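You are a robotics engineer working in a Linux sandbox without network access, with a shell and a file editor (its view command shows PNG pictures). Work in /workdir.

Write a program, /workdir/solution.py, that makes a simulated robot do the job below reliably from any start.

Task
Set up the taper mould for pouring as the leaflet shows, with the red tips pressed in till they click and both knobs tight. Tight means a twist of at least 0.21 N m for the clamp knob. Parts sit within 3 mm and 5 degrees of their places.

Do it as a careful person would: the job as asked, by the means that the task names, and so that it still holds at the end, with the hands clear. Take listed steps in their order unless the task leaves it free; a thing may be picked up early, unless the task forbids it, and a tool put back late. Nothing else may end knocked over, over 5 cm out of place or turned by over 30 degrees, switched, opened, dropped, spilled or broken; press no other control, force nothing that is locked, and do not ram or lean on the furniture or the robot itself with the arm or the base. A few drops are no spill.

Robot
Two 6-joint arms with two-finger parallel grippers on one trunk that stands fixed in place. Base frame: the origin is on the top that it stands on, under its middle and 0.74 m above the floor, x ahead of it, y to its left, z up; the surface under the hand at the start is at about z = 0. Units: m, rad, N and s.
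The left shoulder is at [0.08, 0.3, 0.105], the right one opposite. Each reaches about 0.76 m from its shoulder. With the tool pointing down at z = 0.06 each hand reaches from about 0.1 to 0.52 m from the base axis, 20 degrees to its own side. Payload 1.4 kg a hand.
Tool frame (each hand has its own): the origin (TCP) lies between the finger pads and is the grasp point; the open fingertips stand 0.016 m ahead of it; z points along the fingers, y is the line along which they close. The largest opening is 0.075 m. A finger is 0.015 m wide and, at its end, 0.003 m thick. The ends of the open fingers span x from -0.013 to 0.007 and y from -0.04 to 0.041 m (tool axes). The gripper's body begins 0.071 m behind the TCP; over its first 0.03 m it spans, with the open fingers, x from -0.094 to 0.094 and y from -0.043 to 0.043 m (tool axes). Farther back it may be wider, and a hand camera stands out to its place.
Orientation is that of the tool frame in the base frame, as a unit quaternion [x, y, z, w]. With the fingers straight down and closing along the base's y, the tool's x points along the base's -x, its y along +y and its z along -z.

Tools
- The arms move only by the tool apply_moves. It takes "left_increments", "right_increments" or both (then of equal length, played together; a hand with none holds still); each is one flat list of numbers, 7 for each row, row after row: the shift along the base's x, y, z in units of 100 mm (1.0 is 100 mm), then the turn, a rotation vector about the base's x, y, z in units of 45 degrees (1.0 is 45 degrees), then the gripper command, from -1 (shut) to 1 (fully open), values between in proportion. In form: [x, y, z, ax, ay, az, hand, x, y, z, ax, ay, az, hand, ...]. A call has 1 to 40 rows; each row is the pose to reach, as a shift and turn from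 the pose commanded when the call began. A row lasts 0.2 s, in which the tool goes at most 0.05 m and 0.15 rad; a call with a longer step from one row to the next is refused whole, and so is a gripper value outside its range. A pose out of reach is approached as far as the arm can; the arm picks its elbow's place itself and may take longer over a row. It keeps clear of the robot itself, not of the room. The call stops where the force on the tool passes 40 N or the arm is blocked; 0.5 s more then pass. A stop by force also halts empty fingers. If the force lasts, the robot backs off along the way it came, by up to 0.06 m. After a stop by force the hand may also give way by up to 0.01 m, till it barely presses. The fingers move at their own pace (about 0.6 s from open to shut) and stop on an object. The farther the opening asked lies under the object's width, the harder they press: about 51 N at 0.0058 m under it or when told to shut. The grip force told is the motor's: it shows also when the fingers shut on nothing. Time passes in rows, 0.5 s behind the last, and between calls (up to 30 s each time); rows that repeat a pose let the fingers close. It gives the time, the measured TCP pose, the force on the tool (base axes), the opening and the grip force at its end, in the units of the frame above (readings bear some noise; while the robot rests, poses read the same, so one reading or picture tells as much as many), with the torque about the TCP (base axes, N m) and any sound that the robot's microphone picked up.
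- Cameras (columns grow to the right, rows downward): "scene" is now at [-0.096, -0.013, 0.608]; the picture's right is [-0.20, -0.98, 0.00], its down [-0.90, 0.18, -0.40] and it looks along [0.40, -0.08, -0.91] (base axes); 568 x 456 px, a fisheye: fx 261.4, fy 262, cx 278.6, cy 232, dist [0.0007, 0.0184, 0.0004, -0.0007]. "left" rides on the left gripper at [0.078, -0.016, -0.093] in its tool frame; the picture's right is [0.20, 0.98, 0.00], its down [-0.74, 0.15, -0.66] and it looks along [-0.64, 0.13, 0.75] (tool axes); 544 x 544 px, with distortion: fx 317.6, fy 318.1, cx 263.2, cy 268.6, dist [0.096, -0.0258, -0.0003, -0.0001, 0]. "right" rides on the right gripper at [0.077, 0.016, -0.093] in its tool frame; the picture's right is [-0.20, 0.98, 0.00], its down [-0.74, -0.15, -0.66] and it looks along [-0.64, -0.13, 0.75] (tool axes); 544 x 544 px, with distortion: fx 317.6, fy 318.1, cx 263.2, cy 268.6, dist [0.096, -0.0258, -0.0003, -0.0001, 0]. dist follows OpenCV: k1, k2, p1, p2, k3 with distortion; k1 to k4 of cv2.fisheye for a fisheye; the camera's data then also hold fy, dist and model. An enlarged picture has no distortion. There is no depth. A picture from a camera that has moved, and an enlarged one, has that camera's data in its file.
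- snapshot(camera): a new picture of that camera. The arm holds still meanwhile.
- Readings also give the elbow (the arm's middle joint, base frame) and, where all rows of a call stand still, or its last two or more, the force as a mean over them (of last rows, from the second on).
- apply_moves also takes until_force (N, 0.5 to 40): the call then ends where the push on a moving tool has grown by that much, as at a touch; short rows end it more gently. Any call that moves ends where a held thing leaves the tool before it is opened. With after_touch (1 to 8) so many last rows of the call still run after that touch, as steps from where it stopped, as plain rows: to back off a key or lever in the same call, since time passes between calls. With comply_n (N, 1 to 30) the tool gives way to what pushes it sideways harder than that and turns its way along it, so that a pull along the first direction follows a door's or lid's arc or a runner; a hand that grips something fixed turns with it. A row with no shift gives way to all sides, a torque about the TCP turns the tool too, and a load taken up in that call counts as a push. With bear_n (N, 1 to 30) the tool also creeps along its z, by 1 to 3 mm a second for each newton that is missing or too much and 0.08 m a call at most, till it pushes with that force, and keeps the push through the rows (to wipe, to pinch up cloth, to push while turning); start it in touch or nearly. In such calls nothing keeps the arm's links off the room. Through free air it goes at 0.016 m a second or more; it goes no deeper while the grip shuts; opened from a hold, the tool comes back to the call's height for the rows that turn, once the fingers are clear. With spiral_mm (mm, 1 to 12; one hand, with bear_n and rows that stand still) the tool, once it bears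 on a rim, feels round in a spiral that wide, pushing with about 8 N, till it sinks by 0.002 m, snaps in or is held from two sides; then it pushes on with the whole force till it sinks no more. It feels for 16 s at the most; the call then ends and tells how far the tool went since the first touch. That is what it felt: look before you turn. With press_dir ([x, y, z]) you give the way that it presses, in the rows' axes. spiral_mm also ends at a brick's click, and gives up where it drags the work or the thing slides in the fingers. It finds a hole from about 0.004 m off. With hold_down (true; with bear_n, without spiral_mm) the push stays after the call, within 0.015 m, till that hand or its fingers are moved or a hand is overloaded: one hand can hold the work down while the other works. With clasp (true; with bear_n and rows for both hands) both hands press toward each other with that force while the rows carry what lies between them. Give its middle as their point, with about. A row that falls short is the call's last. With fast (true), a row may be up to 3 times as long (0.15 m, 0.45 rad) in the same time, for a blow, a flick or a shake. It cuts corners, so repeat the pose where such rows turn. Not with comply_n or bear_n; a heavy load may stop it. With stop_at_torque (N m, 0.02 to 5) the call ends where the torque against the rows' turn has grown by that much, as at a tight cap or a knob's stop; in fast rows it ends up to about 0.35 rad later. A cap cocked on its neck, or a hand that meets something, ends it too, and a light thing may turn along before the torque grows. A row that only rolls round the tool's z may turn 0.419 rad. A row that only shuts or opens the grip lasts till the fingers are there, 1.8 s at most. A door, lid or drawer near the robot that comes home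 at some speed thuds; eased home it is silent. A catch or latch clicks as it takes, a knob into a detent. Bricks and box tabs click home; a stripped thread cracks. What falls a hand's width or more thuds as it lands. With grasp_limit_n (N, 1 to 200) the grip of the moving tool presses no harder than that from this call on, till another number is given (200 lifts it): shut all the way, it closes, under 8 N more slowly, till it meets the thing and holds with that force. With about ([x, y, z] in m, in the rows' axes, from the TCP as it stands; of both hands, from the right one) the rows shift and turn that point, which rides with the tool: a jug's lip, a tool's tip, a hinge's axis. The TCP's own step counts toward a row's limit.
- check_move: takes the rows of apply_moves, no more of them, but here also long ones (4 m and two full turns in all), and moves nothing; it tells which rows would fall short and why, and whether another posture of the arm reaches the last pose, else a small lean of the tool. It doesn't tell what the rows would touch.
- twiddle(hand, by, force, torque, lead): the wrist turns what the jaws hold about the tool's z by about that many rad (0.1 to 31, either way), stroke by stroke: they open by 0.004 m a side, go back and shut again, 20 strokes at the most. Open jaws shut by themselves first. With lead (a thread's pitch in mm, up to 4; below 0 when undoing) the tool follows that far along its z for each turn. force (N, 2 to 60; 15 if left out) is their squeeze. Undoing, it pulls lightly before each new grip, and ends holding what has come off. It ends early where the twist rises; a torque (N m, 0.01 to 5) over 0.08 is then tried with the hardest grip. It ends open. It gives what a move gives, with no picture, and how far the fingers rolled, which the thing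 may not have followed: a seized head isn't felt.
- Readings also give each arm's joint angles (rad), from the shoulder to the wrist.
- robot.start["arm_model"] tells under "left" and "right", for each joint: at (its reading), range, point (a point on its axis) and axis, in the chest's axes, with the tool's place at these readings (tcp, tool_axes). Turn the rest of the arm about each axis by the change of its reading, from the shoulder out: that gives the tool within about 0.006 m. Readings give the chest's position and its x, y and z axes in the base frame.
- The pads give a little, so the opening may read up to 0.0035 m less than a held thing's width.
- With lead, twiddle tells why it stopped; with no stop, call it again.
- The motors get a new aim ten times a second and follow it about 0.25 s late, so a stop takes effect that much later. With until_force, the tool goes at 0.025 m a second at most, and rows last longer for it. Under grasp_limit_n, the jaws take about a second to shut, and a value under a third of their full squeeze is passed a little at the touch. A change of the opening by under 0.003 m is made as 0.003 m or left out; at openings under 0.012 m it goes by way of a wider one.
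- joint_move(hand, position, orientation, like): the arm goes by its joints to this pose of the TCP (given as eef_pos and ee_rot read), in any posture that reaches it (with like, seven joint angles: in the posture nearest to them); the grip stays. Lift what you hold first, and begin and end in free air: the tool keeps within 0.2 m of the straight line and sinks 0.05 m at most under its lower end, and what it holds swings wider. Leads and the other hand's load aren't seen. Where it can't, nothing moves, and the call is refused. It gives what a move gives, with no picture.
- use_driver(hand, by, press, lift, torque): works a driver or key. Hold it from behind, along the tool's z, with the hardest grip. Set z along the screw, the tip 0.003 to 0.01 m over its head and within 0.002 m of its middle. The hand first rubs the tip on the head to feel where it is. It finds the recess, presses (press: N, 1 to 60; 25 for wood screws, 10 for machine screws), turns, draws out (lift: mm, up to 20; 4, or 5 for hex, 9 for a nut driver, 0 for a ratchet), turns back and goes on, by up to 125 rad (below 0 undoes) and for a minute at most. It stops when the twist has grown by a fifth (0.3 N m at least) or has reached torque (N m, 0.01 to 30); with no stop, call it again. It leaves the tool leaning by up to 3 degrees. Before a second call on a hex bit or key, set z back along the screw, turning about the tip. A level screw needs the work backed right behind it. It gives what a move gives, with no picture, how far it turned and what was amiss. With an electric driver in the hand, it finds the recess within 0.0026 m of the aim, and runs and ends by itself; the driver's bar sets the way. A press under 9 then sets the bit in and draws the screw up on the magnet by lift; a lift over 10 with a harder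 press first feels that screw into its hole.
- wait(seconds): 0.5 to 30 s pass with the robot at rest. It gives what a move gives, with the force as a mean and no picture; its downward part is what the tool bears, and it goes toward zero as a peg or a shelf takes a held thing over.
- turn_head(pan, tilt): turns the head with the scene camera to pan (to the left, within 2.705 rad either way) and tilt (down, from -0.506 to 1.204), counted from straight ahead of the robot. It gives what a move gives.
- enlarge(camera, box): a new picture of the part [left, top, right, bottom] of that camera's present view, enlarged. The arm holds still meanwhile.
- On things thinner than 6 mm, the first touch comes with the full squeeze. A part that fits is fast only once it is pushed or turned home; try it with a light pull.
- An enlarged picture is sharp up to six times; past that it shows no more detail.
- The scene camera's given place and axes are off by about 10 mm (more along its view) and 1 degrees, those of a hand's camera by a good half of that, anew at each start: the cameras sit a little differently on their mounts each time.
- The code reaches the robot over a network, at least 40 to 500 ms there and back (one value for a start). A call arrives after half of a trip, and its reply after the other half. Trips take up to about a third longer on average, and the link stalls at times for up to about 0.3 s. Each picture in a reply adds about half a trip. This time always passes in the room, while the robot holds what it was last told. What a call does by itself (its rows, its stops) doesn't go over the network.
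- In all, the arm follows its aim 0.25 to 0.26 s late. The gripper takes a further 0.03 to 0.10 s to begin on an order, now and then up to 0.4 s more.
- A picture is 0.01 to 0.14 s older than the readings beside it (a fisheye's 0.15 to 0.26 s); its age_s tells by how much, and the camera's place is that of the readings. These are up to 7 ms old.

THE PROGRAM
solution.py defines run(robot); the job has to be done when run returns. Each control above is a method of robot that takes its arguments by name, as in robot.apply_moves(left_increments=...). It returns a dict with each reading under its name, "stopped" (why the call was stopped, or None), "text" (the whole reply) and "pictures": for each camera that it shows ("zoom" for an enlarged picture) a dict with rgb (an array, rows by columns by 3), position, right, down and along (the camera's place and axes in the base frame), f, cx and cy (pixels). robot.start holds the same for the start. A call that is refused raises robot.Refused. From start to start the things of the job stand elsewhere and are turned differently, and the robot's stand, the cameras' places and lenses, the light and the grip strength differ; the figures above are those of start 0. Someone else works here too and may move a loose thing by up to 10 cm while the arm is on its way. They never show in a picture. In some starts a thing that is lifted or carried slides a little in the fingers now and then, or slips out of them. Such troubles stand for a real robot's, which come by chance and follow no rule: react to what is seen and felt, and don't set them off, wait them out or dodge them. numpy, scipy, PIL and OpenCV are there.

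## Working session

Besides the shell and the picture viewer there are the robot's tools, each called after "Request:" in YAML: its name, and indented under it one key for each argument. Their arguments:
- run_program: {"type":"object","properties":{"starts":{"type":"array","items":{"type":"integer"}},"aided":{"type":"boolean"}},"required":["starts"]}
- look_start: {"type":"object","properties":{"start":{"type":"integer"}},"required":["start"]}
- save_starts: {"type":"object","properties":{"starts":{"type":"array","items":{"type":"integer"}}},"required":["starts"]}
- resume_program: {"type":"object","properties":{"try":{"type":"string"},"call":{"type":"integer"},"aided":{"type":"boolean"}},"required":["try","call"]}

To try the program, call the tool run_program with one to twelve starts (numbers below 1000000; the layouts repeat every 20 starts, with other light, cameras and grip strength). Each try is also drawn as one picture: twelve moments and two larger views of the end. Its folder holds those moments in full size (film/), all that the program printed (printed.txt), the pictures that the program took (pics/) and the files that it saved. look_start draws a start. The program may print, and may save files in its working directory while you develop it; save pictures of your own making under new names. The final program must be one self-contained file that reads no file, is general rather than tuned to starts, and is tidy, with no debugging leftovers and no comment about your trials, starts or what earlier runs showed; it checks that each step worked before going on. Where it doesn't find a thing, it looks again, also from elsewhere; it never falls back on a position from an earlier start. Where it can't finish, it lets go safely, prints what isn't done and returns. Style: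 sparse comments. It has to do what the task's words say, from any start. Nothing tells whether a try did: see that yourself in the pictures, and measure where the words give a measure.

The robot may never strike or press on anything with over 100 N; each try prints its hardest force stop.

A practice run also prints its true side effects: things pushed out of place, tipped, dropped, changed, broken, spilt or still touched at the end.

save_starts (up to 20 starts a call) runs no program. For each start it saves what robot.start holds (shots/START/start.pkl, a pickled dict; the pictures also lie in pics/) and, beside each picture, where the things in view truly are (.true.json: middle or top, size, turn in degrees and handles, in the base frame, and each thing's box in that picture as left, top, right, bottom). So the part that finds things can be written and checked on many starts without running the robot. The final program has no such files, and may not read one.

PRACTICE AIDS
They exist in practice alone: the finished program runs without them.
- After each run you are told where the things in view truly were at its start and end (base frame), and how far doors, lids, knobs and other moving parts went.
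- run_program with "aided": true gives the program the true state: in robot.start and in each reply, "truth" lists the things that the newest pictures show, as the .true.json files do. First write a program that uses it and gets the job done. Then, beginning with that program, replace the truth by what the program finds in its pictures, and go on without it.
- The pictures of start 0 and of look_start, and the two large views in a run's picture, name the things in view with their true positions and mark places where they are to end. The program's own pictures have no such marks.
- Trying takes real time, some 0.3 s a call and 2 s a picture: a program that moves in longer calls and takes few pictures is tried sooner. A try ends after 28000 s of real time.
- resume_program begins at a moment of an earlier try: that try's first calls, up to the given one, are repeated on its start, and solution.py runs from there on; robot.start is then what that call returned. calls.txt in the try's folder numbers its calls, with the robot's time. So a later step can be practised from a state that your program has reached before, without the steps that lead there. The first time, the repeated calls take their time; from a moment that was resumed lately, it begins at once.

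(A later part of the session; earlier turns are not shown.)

```bash
cd /workdir; wc src/*; cat src/1_geo* src/2_parts*
```

```text
   218   1309   8266 src/1_geo.py
   236   1727  11795 src/2_parts.py
   279   1641  12646 src/3_vision.py
   180   1115   8923 src/4_arm.py
   309   2136  17429 src/5_room.py
   256   1734  14182 src/6_find.py
   674   3997  33030 src/7_job.py
  2152  13659 106271 total
"""Sets up the taper mould: tips, brace, tubes, trough, knobs, bridge and pins, in the leaflet's order.

Edge models of the parts are fitted to the pictures. One Kalman filter holds the poses of the parts
together with the errors of the arms and cameras, so every look also calibrates the robot.
"""
import collections
import itertools
import math

import cv2
import numpy as np
from scipy import linalg, ndimage
from scipy.spatial.transform import Rotation

# ---------------------------------------------------------------- geometry

MM, DEG = 0.001, math.pi / 180
UP = np.array([0.0, 0.0, 1.0])


def length(v):
    return np.linalg.norm(v, axis=-1)


def unit(v):
    return np.asarray(v, float) / np.maximum(length(v), 1e-12)[..., None]


def wrap(a, period=2 * math.pi):
    return (a + period / 2) % period - period / 2


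def ramp(x, low, high):
    return np.clip((x - low) / (high - low), 0, 1)


def rot(v):
    return cv2.Rodrigues(np.asarray(v, float))[0]


def rotvec(R):
    return Rotation.from_matrix(R).as_rotvec()


def spin(axis, a):
    """Turns by the angles a about a coordinate axis."""
    R, i, j = np.zeros(np.shape(a) + (3, 3)), (axis + 1) % 3, (axis + 2) % 3
    R[..., axis, axis] = 1
    R[..., i, i] = R[..., j, j] = np.cos(a)
    R[..., j, i] = np.sin(a)
    R[..., i, j] = -R[..., j, i]
    return R


def pose(p=(0, 0, 0), R=np.eye(3)):
    T = np.zeros(np.shape(p)[:-1] + (4, 4))
    T[..., :3, :3], T[..., :3, 3], T[..., 3, 3] = R, p, 1
    return T


def flat(x, y, z=0.0, yaw=0.0):
    return pose((x, y, z), spin(2, yaw))


def inv(T):
    return pose(-T[:3, :3].T @ T[:3, 3], T[:3, :3].T)


def at(T, p):
    return np.asarray(p, float) @ T[:3, :3].T + T[:3, 3]


def step(x):
    return pose(x[:3], rot(x[3:6]))


def unstep(T):
    return np.r_[T[:3, 3], rotvec(T[:3, :3])]


def adjoint(T):
    R = T[:3, :3]
    return np.block([[R, np.cross(T[:3, 3], R.T).T], [0 * R, R]])


def shifted(T, d):
    return pose(T[:3, 3] + d, T[:3, :3])


def turned(T, v, about):
    R = rot(v)
    return pose(about + R @ (T[:3, 3] - about), R @ T[:3, :3])


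def backed(T, d):
    return shifted(T, -d * T[:3, 2])


def apart(A, B):
    """Distance and angle between two poses."""
    return length(A[:3, 3] - B[:3, 3]), length(rotvec(A[:3, :3] @ B[:3, :3].T))


def yaw_of(T):
    return math.atan2(T[1, 0], T[0, 0])


def tilt_of(T):
    return math.acos(np.clip(T[2, 2], -1, 1))


def aim(p, heading, lean):
    """Tool pose at p with level jaws; the fingers lean from straight down toward heading."""
    return pose(p, spin(2, heading) @ spin(1, math.pi - lean))


# ---------------------------------------------------------------- kinematics

SIDE = {"left": -1.0, "right": 1.0}
UPPER, FORE, CRANK, WRIST = 0.264, 0.25225, 0.2402, 0.074
TOOL = np.array([0.044, 0.0, 0.1663])
LOW = np.array([-2.583, -1.535, 0.035, -1.535, 0.035, -2.059])
HIGH = np.array([3.019, 2.059, 3.054, 1.535, 3.106, 2.059])
PARK = np.array([0.0, -0.7, 1.6, 0.3, 1.57, 0.0])
WIDEST = 0.075
PAD = np.array([-1, 0, 6]) * MM


def hand_balls():
    """Balls that fill the hand: x, y, z, radius, margin wanted (mm), and the side of a finger's ball."""
    balls = [(x, y, -70, 24, 5, 0) for x in (-78, -44, -12) for y in (-22, 22)]
    balls += [(-44, 0, z, 32, 6, 0) for z in (-110, -145, -175)] + [(x, 0, -109, 9, 5, 0) for x in (5, 30, 55)]
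    for z in (14.5, 10, 4, -3, -11, -20, -30, -42, -58):
        r = np.interp(z, (-58, -40, -20, 0, 16), (11, 12.5, 9, 4, 1.5))
        back, front = np.interp(z, (-46, -32, -17, 0, 14), (-88, -60, -33, -20, -8)), 8 - 0.08 * z
        balls += [(x, side * r, z, r, 0.5 + 0.06 * (16 - z), side)
                  for x in np.linspace(back + r, front - r, 3 if z > -25 else 4) for side in (-1, 1)]
    return np.array(balls) * [MM, MM, MM, MM, MM, 1]


HAND = hand_balls()
# Balls that fill the links: the link, how far along it and across it (mm), and the radius.
LINKS = np.array([(1, 40, 0, 44), (1, 90, 0, 34), (1, 135, 0, 32), (1, 180, 0, 33), (1, 225, 0, 40), (2, 0, 0, 50),
                  (2, 20, 35, 50), (2, 65, 45, 50), (2, 115, 34, 36), (2, 160, 22, 33), (2, 205, 11, 35),
                  (3, 0, 0, 44), (3, 40, 0, 40)])
RADII = np.r_[HAND[:, 3], 19 * MM, 36 * MM, LINKS[:, 3] * MM]
FINGERS = np.flatnonzero(HAND[:, 5])
MARGINS = np.r_[HAND[:, 4], 5 * MM, 6 * MM, np.full(len(LINKS), 10 * MM)]


class Linkage:
    """The geometry of an arm. Most methods take one posture or many."""

    def __init__(self, hand):
        self.side, self.upper, self.low, self.high = SIDE[hand], UPPER, LOW, HIGH
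        self.mount = pose((0.06, -0.3 * self.side, 0.105))

    def chain(self, q):
        """The tool's pose, a point on each joint's axis, and that axis."""
        s, q = self.side, np.moveaxis(q, -1, 0)
        swing, pitch = self.mount[:3, :3] @ spin(2, s * q[0]), q[1] + q[2] + q[3]
        out, across, up = swing[..., 0], swing[..., 1], swing[..., 2]
        points = [self.mount[:3, 3] + d * out for d in (0, 0.02)]
        for link, a in ((self.upper, q[1]), (FORE, q[1] + q[2] - CRANK), (WRIST, pitch)):
            points.append(points[-1] + link * (np.sin(a)[..., None] * out + np.cos(a)[..., None] * up))
        wrist = swing @ spin(1, pitch)
        R = wrist @ spin(0, s * (q[4] - math.pi / 2)) @ spin(2, s * q[5])
        axes = [s * up, across, across, across, s * wrist[..., 0], s * R[..., 2]]
        return pose(points[4] + R @ TOOL, R), np.stack(points + points[-1:], -2), np.stack(axes, -2)

    def fk(self, q):
        return self.chain(q)[0]

    def ik(self, T, margin=0.0):
        """The posture for a tool pose, or None where it is out of reach."""
        s, back = self.side, self.mount[:3, :3].T
        w = back @ (T[:3, 3] - T[:3, :3] @ TOOL - self.mount[:3, 3])
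        swing = math.atan2(w[1], w[0])
        M = spin(2, -swing) @ back @ T[:3, :3]
        pitch = math.atan2(M[0, 2], M[2, 2]) % (2 * math.pi)
        u = math.hypot(w[0], w[1]) - 0.02 - WRIST * math.sin(pitch)
        v = w[2] - WRIST * math.cos(pitch)
        c = (u * u + v * v - self.upper ** 2 - FORE ** 2) / (2 * self.upper * FORE)
        if abs(c) > 1 or abs(M[1, 2]) > 1:
            return None
        bend = math.acos(c)
        rise = math.atan2(u, v) - math.atan2(FORE * math.sin(bend), self.upper + FORE * c)
        q = np.array([s * swing, rise, bend + CRANK, wrap(pitch - rise - bend - CRANK),
                      math.pi / 2 - s * math.asin(M[1, 2]), s * math.atan2(M[1, 0], M[1, 1])])
        return q if (q > self.low + margin).all() and (q < self.high - margin).all() and bend > 5 * margin else None

    def raised(self, q, height):
        """The posture with the tool that much higher, leaning outward as far as its reach demands."""
        T, _, axes = self.chain(q)
        T = shifted(T, height * UP)
        higher = (self.ik(turned(T, -lean * axes[1], T[:3, 3]), 0.04) for lean in np.arange(0, 1.5, 0.05))
        return next((posture for posture in higher if posture is not None), q)

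    def leverage(self, q, point=PAD):
        """The joint torques from a newton that pushes up on a point of the tool."""
        T, points, axes = self.chain(q)
        return np.cross(axes, (T @ np.r_[point, 1])[..., None, :3] - points)[..., 2]

    def own_weight(self, q):
        T, points, axes = self.chain(q)
        centres = np.array([points[1:3].mean(0), points[2:4].mean(0), points[4], at(T, (-0.04, 0, -0.09))])
        borne = np.array([[14, 10, 8, 7]] * 2 + [[0, 10, 8, 7], [0, 0, 8, 7]] + [[0, 0, 0, 7]] * 2)
        return -(np.cross(axes[:, None], centres - points[:, None])[..., 2] * borne).sum(1)

    def balls(self, q, gap):
        """Centres of the balls of hand, camera, wrist motor and links."""
        T, points, axes = self.chain(q)
        local = np.vstack([HAND[:, :3] + HAND[:, 5:] * [0, gap / 2, 0], (0.085, 0.016 * self.side, -0.103)])
        motor = points[..., 4:5, :] - 0.05 * self.side * axes[..., 4:5, :]
        along = unit(np.diff(points, axis=-2))[..., LINKS[:, 0], :]
        across = np.cross(along, axes[..., 1:2, :])
        links = points[..., LINKS[:, 0], :] + MM * (LINKS[:, 1:2] * along + LINKS[:, 2:3] * across)
        return np.concatenate([local @ np.swapaxes(T[..., :3, :3], -1, -2) + T[..., None, :3, 3], motor, links], -2)


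# ---------------------------------------------------------------- the parts

# What marks the inner side of an edge, as weights on the relative change of red, green and blue.
CUES = np.array([(0, 0, 0), (0.58, 0.58, 0.58), (-0.58, -0.58, -0.58), (1, -0.8, -0.2), (-1, 0.2, 0.8),
                 (0.4, 0.6, -1)], np.float32)
ANY, LIGHT, DARK, RED, BLUE, GOLD = range(6)
FAR, NEAR = 1, -1
EDGE = np.dtype([("point", float, 3), ("along", float, 3), ("inward", float, 3), ("cue", int), ("weight", float),
                 ("side", int)])


def edge_points(points, along, inward, cue, weight, side=0):
    edges = np.zeros(len(points), EDGE)
    for name, value in zip(EDGE.names, (points * MM, along, inward, cue, weight, side)):
        edges[name] = value
    return edges


class Shape:
    """Edges and solids in a part's own frame, given in millimetres; z is up from its foot."""

    def __init__(self):
        self.edges, self.rods, self.solids = np.zeros(0, EDGE), [], []

    def add(self, *columns):
        self.edges = np.concatenate([self.edges, edge_points(*columns)])
        return self

    def line(self, a, b, inward, cue, weight=1.0, side=0):
        a, b = np.array(a, float), np.array(b, float)
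        n = round(1.8 * math.sqrt(length(b - a)))
        return self.add(a + (b - a) * ((np.arange(n) + 0.5) / n)[:, None], unit(b - a), inward, cue, weight, side)

    def frame(self, x, y, z, cue, weight=1.0, side=0):
        for s in (-1, 1):
            self.line((-x, s * y, z), (x, s * y, z), (0, -s, 0), cue, weight, side)
            self.line((s * x, -y, z), (s * x, y, z), (-s, 0, 0), cue, weight, side)
        return self

    def ring(self, x, z, r, cue, weight=1.0, side=0, lobes=0.0):
        n = 56 if lobes else 8 + round(1.6 * r)
        a = (np.arange(n) + 0.5) * 2 * math.pi / n
        out = np.stack([np.cos(a), np.sin(a), 0 * a], 1)
        P = (r - lobes * np.cos(8 * a))[:, None] * out + [x, 0, z]
        return self.add(P, unit(np.roll(P, -1, 0) - np.roll(P, 1, 0)), -out, cue, weight, side)

    def rod(self, x, z0, z1, r, cue, weight=1.0):
        """The two sides of an upright cylinder."""
        self.rods.append((x, np.linspace(z0, z1, 4 + round((z1 - z0) / 6))[1:-1], r, cue, weight))
        return self

    def box(self, x0, x1, y0, y1, z0, z1):
        low, high = np.array([x0, y0, z0]) * MM, np.array([x1, y1, z1]) * MM
        self.solids.append(((low + high) / 2, (high - low) / 2, False))
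        return self

    def drum(self, x, z0, z1, r, y=0.0):
        self.solids.append((np.array([x, y, (z0 + z1) / 2]) * MM, np.array([r, r, (z1 - z0) / 2]) * MM, True))
        return self

    def outline(self, eye):
        """The edges that face the eye."""
        rays = eye - self.edges["point"]
        facing = (rays * self.edges["inward"]).sum(1) * rays[:, 2]
        found = [self.edges[self.edges["side"] * facing >= 0]]
        for (x, zs, r, cue, weight), s in itertools.product(self.rods, (-1, 1)):
            d = eye[:2] / MM - [x, 0]
            a = math.atan2(d[1], d[0]) + s * math.acos(r / max(length(d), r))
            out = np.array([math.cos(a), math.sin(a), 0])
            found.append(edge_points(r * out + [x, 0, 0] + zs[:, None] * UP, UP, -out, cue, weight))
        return np.concatenate(found)

    def hides(self, P, eye, grow):
        """Which points have a solid, grown by that much, between them and the eye."""
        D = np.where(np.abs(eye - P) < 1e-9, 1e-9, eye - P)
        hidden = np.zeros(len(P), bool)
        for centre, half, drum in self.solids:
            a, b = (centre - half - grow - P) / D, (centre + half + grow - P) / D
            enter, leave = np.maximum(np.minimum(a, b).max(1), 0), np.minimum(np.maximum(a, b).min(1), 1)
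            if drum:
                o, d = (P - centre)[:, :2], D[:, :2]
                nearest = np.clip(-(o * d).sum(1) / (d * d).sum(1), enter, leave)
                leave = np.where(length(o + nearest[:, None] * d) < half[0] + grow, leave, -1)
            hidden |= enter < leave
        return hidden

    def distance(self, P):
        nearest = np.ones(len(P))
        for centre, half, drum in self.solids:
            d = np.abs(P - centre) - half
            if drum:
                d = np.stack([length((P - centre)[:, :2]) - half[0], d[:, 2]], 1)
            nearest = np.minimum(nearest, length(np.maximum(d, 0)) + np.minimum(d.max(1), 0))
        return nearest

    def bounds(self):
        return (np.min([centre - half for centre, half, _ in self.solids], 0),
                np.max([centre + half for centre, half, _ in self.solids], 0))

    def skin(self):
        """A few points on the solids' surfaces."""
        points = []
        for centre, half, drum in self.solids:
            steps = [np.linspace(-h, h, 2 + int(h / 0.012)) * (0.8 if drum and k < 2 else 1) for k, h in enumerate(half)]
            points += [centre + p for p in itertools.product(*steps)]
        return np.array(points)


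ROW, POSTS = (-80, -40, 0, 40, 80), (-148, 148)


def base_shape():
    s = Shape().box(-170, 170, -40, 40, 0, 12).frame(170, 40, 11.6, BLUE, 1, FAR).frame(170, 40, 0.4, BLUE, 0.6, NEAR)
    for x in POSTS:
        s.drum(x, 12, 66, 7).drum(x, 66, 132.5, 4).ring(x, 66, 7, LIGHT).rod(x, 14, 66, 7, ANY, 0.3)
        s.rod(x, 70, 122, 4, ANY, 0.3).rod(x, 123, 132, 4, LIGHT).ring(x, 132.5, 3, LIGHT, 1, FAR)
    for x in ROW:
        s.ring(x, 12, 16, DARK)
    return s


def tip_shape():
    s = Shape().drum(0, 0, 24, 15.1).rod(0, 1, 23, 15.1, RED).ring(0, 24, 13.1, ANY, 0.7, NEAR)
    return s.ring(0, 23.4, 15.1, RED, 1, FAR).ring(0, 0.4, 15, RED, 0.7, NEAR)


def brace_shape():
    s = Shape().box(-165, 165, -21.7, 21.7, 0, 9).frame(165, 21.7, 8.8, ANY, 1, FAR)
    s.frame(165, 21.7, 8.8, LIGHT, 0.4, NEAR).frame(165, 21.7, 0.2, ANY, 0.4, NEAR)
    for x in POSTS:
        s.ring(x, 9, 4.6, DARK)
    for x in ROW:
        s.ring(x, 9, 12.5, DARK, 0.7)
    return s


def tube_shape():
    s = Shape().drum(0, 0, 99.2, 12).ring(0, 99.15, 12, LIGHT, 1, FAR).ring(0, 100, 9.55, DARK)
    return s.rod(0, 2, 96, 12, ANY, 0.3).ring(0, 0.8, 11.9, ANY, 0.3, NEAR)


def trough_shape():
    s = Shape().box(-165, 165, -26, 26, 6, 10).box(-96, 96, -16, 16, 0, 6)
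    for k in (-1, 1):
        s.box(-108, 108, k * 24.5 - 1.5, k * 24.5 + 1.5, 10, 28).box(k * 106.5 - 1.5, k * 106.5 + 1.5, -26, 26, 10, 27)
        s.line((k * 165, -26, 10), (k * 165, 26, 10), (-k, 0, 0), LIGHT).ring(k * 148, 10, 4.3, DARK)
        s.line((-108, k * 26, 27.8), (108, k * 26, 27.8), (0, -k, 0), LIGHT)
        s.line((-105, k * 23, 28), (105, k * 23, 28), (0, k, 0), LIGHT, 0.3)
        for y in (-26, 26):
            s.line((k * 110, y, 9.8), (k * 165, y, 9.8), (0, -y / 26, 0), LIGHT)
            s.line((k * 108, y, 11), (k * 108, y, 27), (-k, 0, 0), ANY, 0.4)
    for x in ROW:
        s.ring(x, 10, 9, DARK)
    return s


def knob_shape():
    s = Shape().drum(0, 12, 23, 15.3).drum(0, 23, 24.5, 13.5).drum(0, 0, 12, 9.9)
    s.rod(0, 12, 23, 16.06, DARK, 0.4).rod(0, 0, 12, 9.94, DARK).ring(0, 0, 9.94, DARK, 0.7, NEAR)
    s.ring(0, 25, 14.3, DARK, 1, FAR, 0.69).ring(0, 25, 14.3, ANY, 0.5, NEAR, 0.69)
    return s.ring(0, 12, 15.8, DARK, 0.6, NEAR, 0.61)


def bridge_shape():
    s = Shape().box(-114, 114, -8, 8, 0, 12).frame(114, 8, 12, GOLD, 1, FAR).frame(114, 8, 12, LIGHT, 1, NEAR)
    for x in ROW:
        s.ring(x, 12, 4.05, ANY, 0.7)
    return s


def pin_shape():
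    s = Shape().drum(0, 134.6, 154, 7).drum(0, 0, 134.6, 1.4).rod(0, 135, 153, 7, ANY).rod(0, 0, 130, 1.4, ANY, 0.6)
    return s.ring(0, 153.7, 6.8, ANY, 1, FAR).ring(0, 134.8, 6.9, ANY, 1, NEAR)


def robot_shape():
    s = Shape().drum(0, 0, 90, 55).drum(-15, 90, 330, 42).drum(-60, 330, 700, 75)
    for y in (-300, 300):
        s.box(22, 98, y - 102, y + 102, 0, 6).drum(60, 0, 140, 46, y)
    return s


class Kind:
    """A sort of part. Lengths come in mm.

    period: the turn after which it looks the same; stand: the height of its foot where it waits;
    holds: (x, z) of the places to grip it, and their drawback; draw: the lift that frees it; seats: (x, z)
    of its foot on its guide; ledge: the height over its seat at which it enters; play: how far it can shift there;
    squeeze and press: the grip and the push that it takes (N); rests: its tilts after a fall (degrees);
    least: the share of its edges that a picture has to show.
    """

    def __init__(self, name, shape, count=1, period=math.pi, stand=0, width=0, weight=0.0, holds=(), draw=12,
                 guide=None, seats=(), ledge=0, play=0.3, squeeze=45, press=12, rests=(), least=0.45):
        self.name, self.shape, self.count, self.period, self.weight = name, shape, count, period, weight
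        self.stand, self.width, self.draw, self.ledge = stand * MM, width * MM, draw * MM, ledge * MM
        self.holds, self.seats = ([np.array([x, 0, z]) * MM for x, z, *_ in places] for places in (holds, seats))
        self.drawbacks = [hold[2] for hold in holds]
        self.guide, self.long, self.play, self.squeeze, self.press = guide, period == math.pi, play, squeeze, press
        self.corners, self.skin = np.array(list(itertools.product(*zip(*shape.bounds())))), shape.skin()
        self.core, self.rests, self.least = shape.solids[0][0], [tilt * DEG for tilt in rests], least

    def resting(self, x, y, yaw, tilt=0.0, ground=0.0):
        """Its pose on the ground at that tilt, with its core over a point."""
        R = spin(2, yaw) @ spin(1, tilt)
        lowest = min(R[2] @ centre - np.abs(R[2]) @ half for centre, half, _ in self.shape.solids)
        return pose(np.r_[[x, y] - R[:2] @ self.core, ground - lowest], R)


BASE = Kind("base", base_shape(), stand=2.8)
RACK = Kind("tube rack", Shape().box(-122, 122, -24, 24, 0, 10))
BLOCK = Kind("pin block", Shape().box(-116, 116, -26, 26, 0, 52), least=0.1)
SHADOW = Kind("finished mould", Shape().box(-165, 165, -26, 26, 0, 120))
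REST = Kind("brace rest", Shape().box(-121, -109, -32, 32, 0, 12).box(109, 121, -32, 32, 0, 12).box(-109, 109, -6, 6, 0, 4))
TIP = Kind("tip", tip_shape(), 5, 0, width=31, weight=0.15, holds=[(0, 23.5, 0)],
           guide=BASE, seats=[(x, 5.2) for x in ROW], ledge=6.8, play=0.1, squeeze=14, press=30, rests=(0, 90, 180))
BRACE = Kind("brace", brace_shape(), stand=12, width=44, weight=0.7,
             holds=[(x, z, abs(x) / 180 + 0.4 * (z > 8)) for z in (8, 14) for x in range(-90, 91, 30)],
             guide=BASE, seats=[(0, 67)], ledge=66, rests=(0,))
TUBE = Kind("tube", tube_shape(), 5, 0, stand=10, width=24, weight=0.5, holds=[(0, 86, 0), (0, 76, 0.6)], draw=45,
            guide=BRACE, seats=[(x, -47.8) for x in ROW], ledge=56.8, squeeze=60, press=22, rests=(0, 90))
TROUGH = Kind("trough", trough_shape(), width=52, weight=2.5, holds=[(x, 23, abs(x) / 50) for x in range(-60, 61, 20)],
              guide=BASE, seats=[(0, 113.2)], ledge=13.3)
KNOB = Kind("knob", knob_shape(), 2, math.pi / 4, width=31, weight=0.2, holds=[(0, 19, 0)],
            guide=BASE, seats=[(x, 130.6) for x in POSTS], ledge=1.9, squeeze=30, press=5, rests=(0, 66, 90, 180))
BRIDGE = Kind("bridge", bridge_shape(), width=16, weight=0.4,
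              holds=[(x, z, (x / 45) ** 2 + 4 * (z > 13)) for z in (12.5, 14.5) for x in range(-88, 89, 22)],
              guide=TROUGH, seats=[(0, 19.3)], ledge=8.7, play=0.6, press=8)
PIN = Kind("pin", pin_shape(), 5, 0, stand=8, width=14, weight=0.1, holds=[(0, 147, 0)], draw=52,
           guide=BRIDGE, seats=[(x, -122.6) for x in ROW], ledge=134.6, press=6, rests=(88,), least=0.55)
ORDER = (TIP, BRACE, TUBE, TROUGH, KNOB, BRIDGE, PIN)
KINDS = (BASE, RACK, BLOCK, REST, SHADOW) + ORDER
# What waits in a holder, at what pitch, and how far it may lean there (degrees).
HOLDERS = {RACK: (TUBE, 0.048, 0.5), BLOCK: (PIN, 0.045, 1.5)}
```

```bash
cd /workdir; cat src/3_vision*
```

```text
# ---------------------------------------------------------------- fitting edge models to pictures

class View:
    """An enlarged picture and the camera that took it."""

    def __init__(self, picture, camera):
        self.rgb, self.camera = np.asarray(picture["rgb"]), camera
        self.nominal, self.c = picture["f"], np.array([picture["cx"], picture["cy"]])
        self.size = np.array(self.rgb.shape[1::-1])
        self.soft = cv2.GaussianBlur(self.rgb.astype(np.float32), (0, 0), 0.8)
        small = cv2.pyrDown(self.soft)
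        level = cv2.GaussianBlur(small, (0, 0), 2) + 14
        self.slopes = [cv2.Sobel(small, -1, 1 - k, k) / 4 / level for k in (0, 1)]

    @property
    def f(self):
        return self.nominal * (1 + self.camera.lens)

    def pixel(self, P):
        return self.c + self.f * P[..., :2] / np.maximum(P[..., 2:], 0.005)

    def inside(self, uv, border=3):
        return ((uv > border) & (uv < self.size - 1 - border)).all(-1)

    def sample(self, uv, image=None):
        uv = uv.astype(np.float32)
        return cv2.remap(self.soft if image is None else image, uv[..., 0], uv[..., 1], cv2.INTER_LINEAR,
                         borderMode=cv2.BORDER_REPLICATE)

    def project(self, M, x, edges):
        """Pixels and inward normals of edges, how they shift with x (pose and lens), and pixels per metre."""
        M = M @ step(x)
        P = at(M, edges["point"])
        depth = np.maximum(P[:, 2:], 0.005)
        p, scale = P[:, :2] / depth, self.f * (1 + x[6]) / depth
        along, inward = ((d[:, :2] - p * d[:, 2:]) for d in (edges[k] @ M[:3, :3].T for k in ("along", "inward")))
        normal = unit(along[:, ::-1] * [1, -1])
        normal *= np.where((normal * inward).sum(1) < 0, -1, 1)[:, None]
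        g = (np.c_[normal, -(normal * p).sum(1)] * scale) @ M[:3, :3]
        J = np.c_[g, np.cross(edges["point"], g), self.f * (normal * p).sum(1)]
        return self.c + scale * depth * p, normal, J, scale[:, 0]

    def nearest_edges(self, uv, normal, cue, reach):
        """Offset to the likeliest edge along each normal, and its strength."""
        s = np.arange(-2 * reach - 4, 2 * reach + 5) / 2
        line, side = uv[:, None] + s[None, :, None] * normal[:, None], normal[:, None, ::-1] * [1.2, -1.2]
        colour = (self.sample(line) + self.sample(line + side) + self.sample(line - side)) / 3
        level = ndimage.uniform_filter1d(colour, 21, axis=1, mode="nearest")[:, 4:-4] + 14
        slope, s = (colour[:, 6:-2] - colour[:, 2:-6]) / level, s[5:-5]
        e = np.where(cue[:, None] == ANY, length(slope), np.einsum("nsk,nk->ns", slope, CUES[cue]))
        mid = e[:, 1:-1]
        peak = (mid >= e[:, :-2]) & (mid > e[:, 2:]) & (mid > 0.03)
        n, k = np.arange(len(uv)), (peak * np.minimum(mid, 0.5) * np.exp(-(s / reach) ** 2)).argmax(1)
        a, b, c = e[n, k], e[n, k + 1], e[n, k + 2]
        return s[k] + 0.25 * np.clip((c - a) / np.maximum(2 * b - a - c, 1e-9), -1, 1), b * peak[n, k]

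    def responses(self, keys, blur):
        """For each cue and direction, the strongest such edge near each pixel of the halved picture."""
        maps, size = [], 2 * round(blur / 2) + 1
        for cue, k in zip(*np.divmod(keys, 12)):
            slope = self.slopes[0] * math.cos(k * math.pi / 6) + self.slopes[1] * math.sin(k * math.pi / 6)
            e = np.clip(length(slope) * 0.7 if cue == ANY else slope @ CUES[cue], 0.04, 0.3) - 0.04
            maps.append(np.pad(cv2.blur(cv2.dilate(e, np.ones((size, size))), (size, size)), 1))
        return np.array(maps) / 0.26

    def guesses(self, M, C, edges, rng):
        """A few likely values of x, from a cloud of tries that narrows round by round."""
        edges = edges[rng.permutation(len(edges))[:110]]
        _, normal, J, _ = self.project(M, np.zeros(7), edges)
        L = np.linalg.cholesky(C)
        spread = np.percentile(length(J @ L), 80)
        if spread < 2:
            return [np.zeros(7)]
        turn = np.rint(np.arctan2(normal[:, 1], normal[:, 0]) * 6 / math.pi).astype(int) % 12
        keys, which = np.unique(edges["cue"] * 12 + turn, return_inverse=True)
        Z, blur = 1.3 * rng.normal(size=(2000, 7)), spread / 2
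        shape = np.linalg.inv(np.linalg.cholesky((J @ L).T @ (J @ L) / len(J) + blur ** 2 * np.eye(7)))
        while True:
            X = Z @ L.T
            R = M[:3, :3] @ Rotation.from_rotvec(X[:, 3:6]).as_matrix()
            uv = self.pixel(edges["point"] @ R.transpose(0, 2, 1) + at(M, X[:, :3])[:, None])
            maps = self.responses(keys, max(blur, 2))
            u, v = (np.clip(uv[..., k] / 2 + 1.5, 0, maps.shape[2 - k] - 1).astype(int) for k in (0, 1))
            score = maps[which, v, u] @ edges["weight"] / edges["weight"].sum() - 0.003 * (Z * Z).sum(1)
            Z = Z[np.argsort(-score)[:80]]
            if blur < 2.5:
                break
            Z = np.vstack([Z, np.repeat(Z, 12, 0) + 0.7 * blur * rng.normal(size=(960, 7)) @ shape])
            blur /= 2
        found = [np.zeros(7)]
        for x in Z @ L.T:
            if len(found) < 4 and all(np.abs(J @ (x - other)).max() > 4 for other in found):
                found.append(x)
        return found

    def track(self, M, x, C, edges, reaches):
        """Refines x. Also gives the share of the edges found, and the fit as rows A with A x = z."""
        prior = linalg.block_diag(np.linalg.inv(C), 1.0)
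        for reach in reaches:
            uv, normal, J, scale = self.project(M, x, edges)
            blur = np.hypot(0.45, 0.13 * MM * scale)
            reach = round(reach * max(1, np.median(blur)))
            d, strength = self.nearest_edges(uv, normal, edges["cue"], reach)
            trust = edges["weight"] * np.minimum(strength / 0.2, 1) * self.inside(uv)
            J = np.c_[J, 0.7 * blur]
            d, y = d + J[:, :7] @ x, np.r_[x, 0]
            for _ in range(3):
                w = trust / (1 + ((d - J @ y) / (0.4 * reach)) ** 2) ** 2
                w = w / blur ** 2 / (1 + w.sum() / 40)
                y = np.linalg.solve(prior + J.T @ (J * w[:, None]), J.T @ (w * d))
            x = y[:7]
        hits = (np.abs(d - J @ y) < np.hypot(0.8, 0.4 * MM * scale)) & (strength > 0.06) & self.inside(uv)
        info, pull = J.T @ (J * w[:, None]), J.T @ (w * d)
        share = info[:7, 7] / (info[7, 7] + 1)
        values, vectors = np.linalg.eigh(info[:7, :7] - np.outer(share, info[7, :7]))
        roots = np.sqrt(np.maximum(values, 1e-6))
        return (x, np.average(hits, weights=edges["weight"]), roots[:, None] * vectors.T,
                vectors.T @ (pull[:7] - share * pull[7]) / roots)


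# ---------------------------------------------------------------- what is known, and how well

def doubt(*sd):
    """Doubt about a pose, as the root of its covariance, from three shifts (mm) and three turns (degrees)."""
    return np.diag(np.multiply(sd, np.repeat([MM, DEG], 3)))


def spread(shift, turn, lift=None, tilt=None):
    """The same for a thing that stands; lift and tilt default to shift and turn."""
    lift, tilt = shift if lift is None else lift, turn if tilt is None else tilt
    return doubt(shift, shift, lift, tilt, tilt, turn)


class Belief:
    """One Gaussian over the errors of all arms, cameras and parts."""

    def __init__(self):
        self.P, self.owners = np.zeros((0, 0)), []

    def add(self, owner, sd):
        n = len(self.P)
        self.P = linalg.block_diag(self.P, np.diag(np.square(sd)))
        self.owners.append(owner)
        return np.arange(n, len(self.P))

    def fade(self, slots, keep, C):
        self.P[slots] *= keep
        self.P[:, slots] *= keep
        self.P[np.ix_(slots, slots)] += C

    def surprise(self, H, miss, R):
        return miss @ np.linalg.solve(H @ self.P @ H.T + R, miss)

    def update(self, measure, R):
        """Iterated Kalman step; measure() gives the Jacobian and the miss for the present state."""
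        total = np.zeros(len(self.P))
        for _ in range(3):
            H, miss = measure()
            gain = np.linalg.solve(H @ self.P @ H.T + R, H @ self.P).T
            dx = gain @ (miss + H @ total) - total
            total += dx
            for owner in self.owners:
                owner.nudge(dx[owner.slots])
        P = self.P - gain @ (H @ self.P)
        self.P = (P + P.T) / 2


class Frame:
    """Something rigid whose pose T in its parent's frame is uncertain."""

    def __init__(self, belief, T, sd, parent=None):
        self.belief, self.T, self.parent = belief, T, parent
        self.slots = belief.add(self, sd)

    def world(self):
        return self.parent.world() @ self.T if self.parent else self.T

    def motion(self):
        """How the errors move it, as a twist in the base frame."""
        J = self.parent.motion() if self.parent else np.zeros((6, len(self.belief.P)))
        J[:, self.slots[:6]] += adjoint(self.world())
        return J

    def against(self, other):
        """How the errors move it against another frame, in its own axes."""
        return adjoint(inv(self.world())) @ (self.motion() - (other.motion() if other else 0))

    def nudge(self, dx):
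        self.T = self.T @ step(dx)

    def loosen(self, A):
        self.belief.fade(self.slots[:6], 1, A @ A.T)

    def attach(self, parent):
        T, F = self.world(), np.eye(len(self.belief.P))
        F[self.slots] = self.against(parent)
        self.belief.P = F @ self.belief.P @ F.T
        self.parent, self.T = parent, inv(parent.world()) @ T if parent else T

    def constrain(self, residual, sd):
        """Takes in that residual(T) is about zero."""
        def measure():
            H, miss = np.zeros((len(sd), len(self.belief.P))), -residual(self.T)
            H[:, self.slots] = np.transpose([residual(self.T @ step(1e-6 * e)) + miss for e in np.eye(6)]) / 1e-6
            return H, miss

        self.belief.update(measure, np.diag(np.square(sd)))


def toppled(T):
    return tilt_of(T) > 15 * DEG


class Body(Frame):
    def __init__(self, belief, kind):
        super().__init__(belief, pose(), np.zeros(6))
        self.kind, self.known, self.seated, self.sure = kind, False, False, False
        self.strayed, self.failures = False, 0

    def lies(self):
        return self.parent is None and toppled(self.T)

    def own(self, A):
        """Doubt in the body's axes; for one that lies, it is given in the table's."""
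        return adjoint(pose(self.kind.core, self.T[:3, :3].T)) @ A if self.lies() else A

    def loosen(self, A):
        super().loosen(self.own(A))

    def put(self, T, A, parent=None):
        self.T, self.parent, self.known = T, parent, True
        self.belief.fade(self.slots, 0, 0)
        self.loosen(A)

    def lose(self):
        self.known, self.strayed = False, True

    def found(self):
        return self.known and (not isinstance(self.parent, Body) or self.parent.found())

    def middle(self):
        return self.corners().mean(0)

    def corners(self):
        return at(self.world(), self.kind.corners)


def camera_pose(picture):
    u, _, vt = np.linalg.svd(np.array([picture[k] for k in ("right", "down", "along")], float).T)
    return pose(picture["position"], u @ vt)


class Camera(Frame):
    def __init__(self, belief, name, picture, arm=None):
        T = inv(arm.sent) @ camera_pose(picture) if arm else camera_pose(picture)
        super().__init__(belief, T, np.r_[np.diag(spread(5, 0.6, 9) if arm else spread(9, 1, 15)), 0.004], arm)
        self.name, self.lens, self.size = name, 0.0, np.array(np.shape(picture["rgb"])[1::-1])
        self.f, self.c, self.k = picture["f"], np.array([picture["cx"], picture["cy"]]), picture["dist"][:2]
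        self.fisheye = picture.get("model") == "fisheye"

    def nudge(self, dx):
        super().nudge(dx)
        self.lens += dx[6]

    def pixel(self, points, T=None):
        """Where points lie in the plain, distorted picture."""
        P = at(inv(self.world() if T is None else T), points)
        a = np.minimum(np.arctan2(length(P[..., :2]), P[..., 2]), 1.3 if self.fisheye else 0.95)
        r = a if self.fisheye else np.tan(a)
        return self.c + self.f * unit(P[..., :2]) * (r * (1 + self.k[0] * r ** 2 + self.k[1] * r ** 4))[..., None]

    def box(self, points, border):
        """The square of the plain picture that takes in the points."""
        uv = np.clip(self.pixel(points), 0, self.size)
        side = np.clip(np.ptp(uv, axis=0).max() + 2 * border, self.size[0] / (6 if self.fisheye else 3), self.size.min())
        corner = np.clip((uv.min(0) + uv.max(0) - side) / 2, 0, self.size - side)
        return [int(v) for v in (*corner, *(corner + side))]
```

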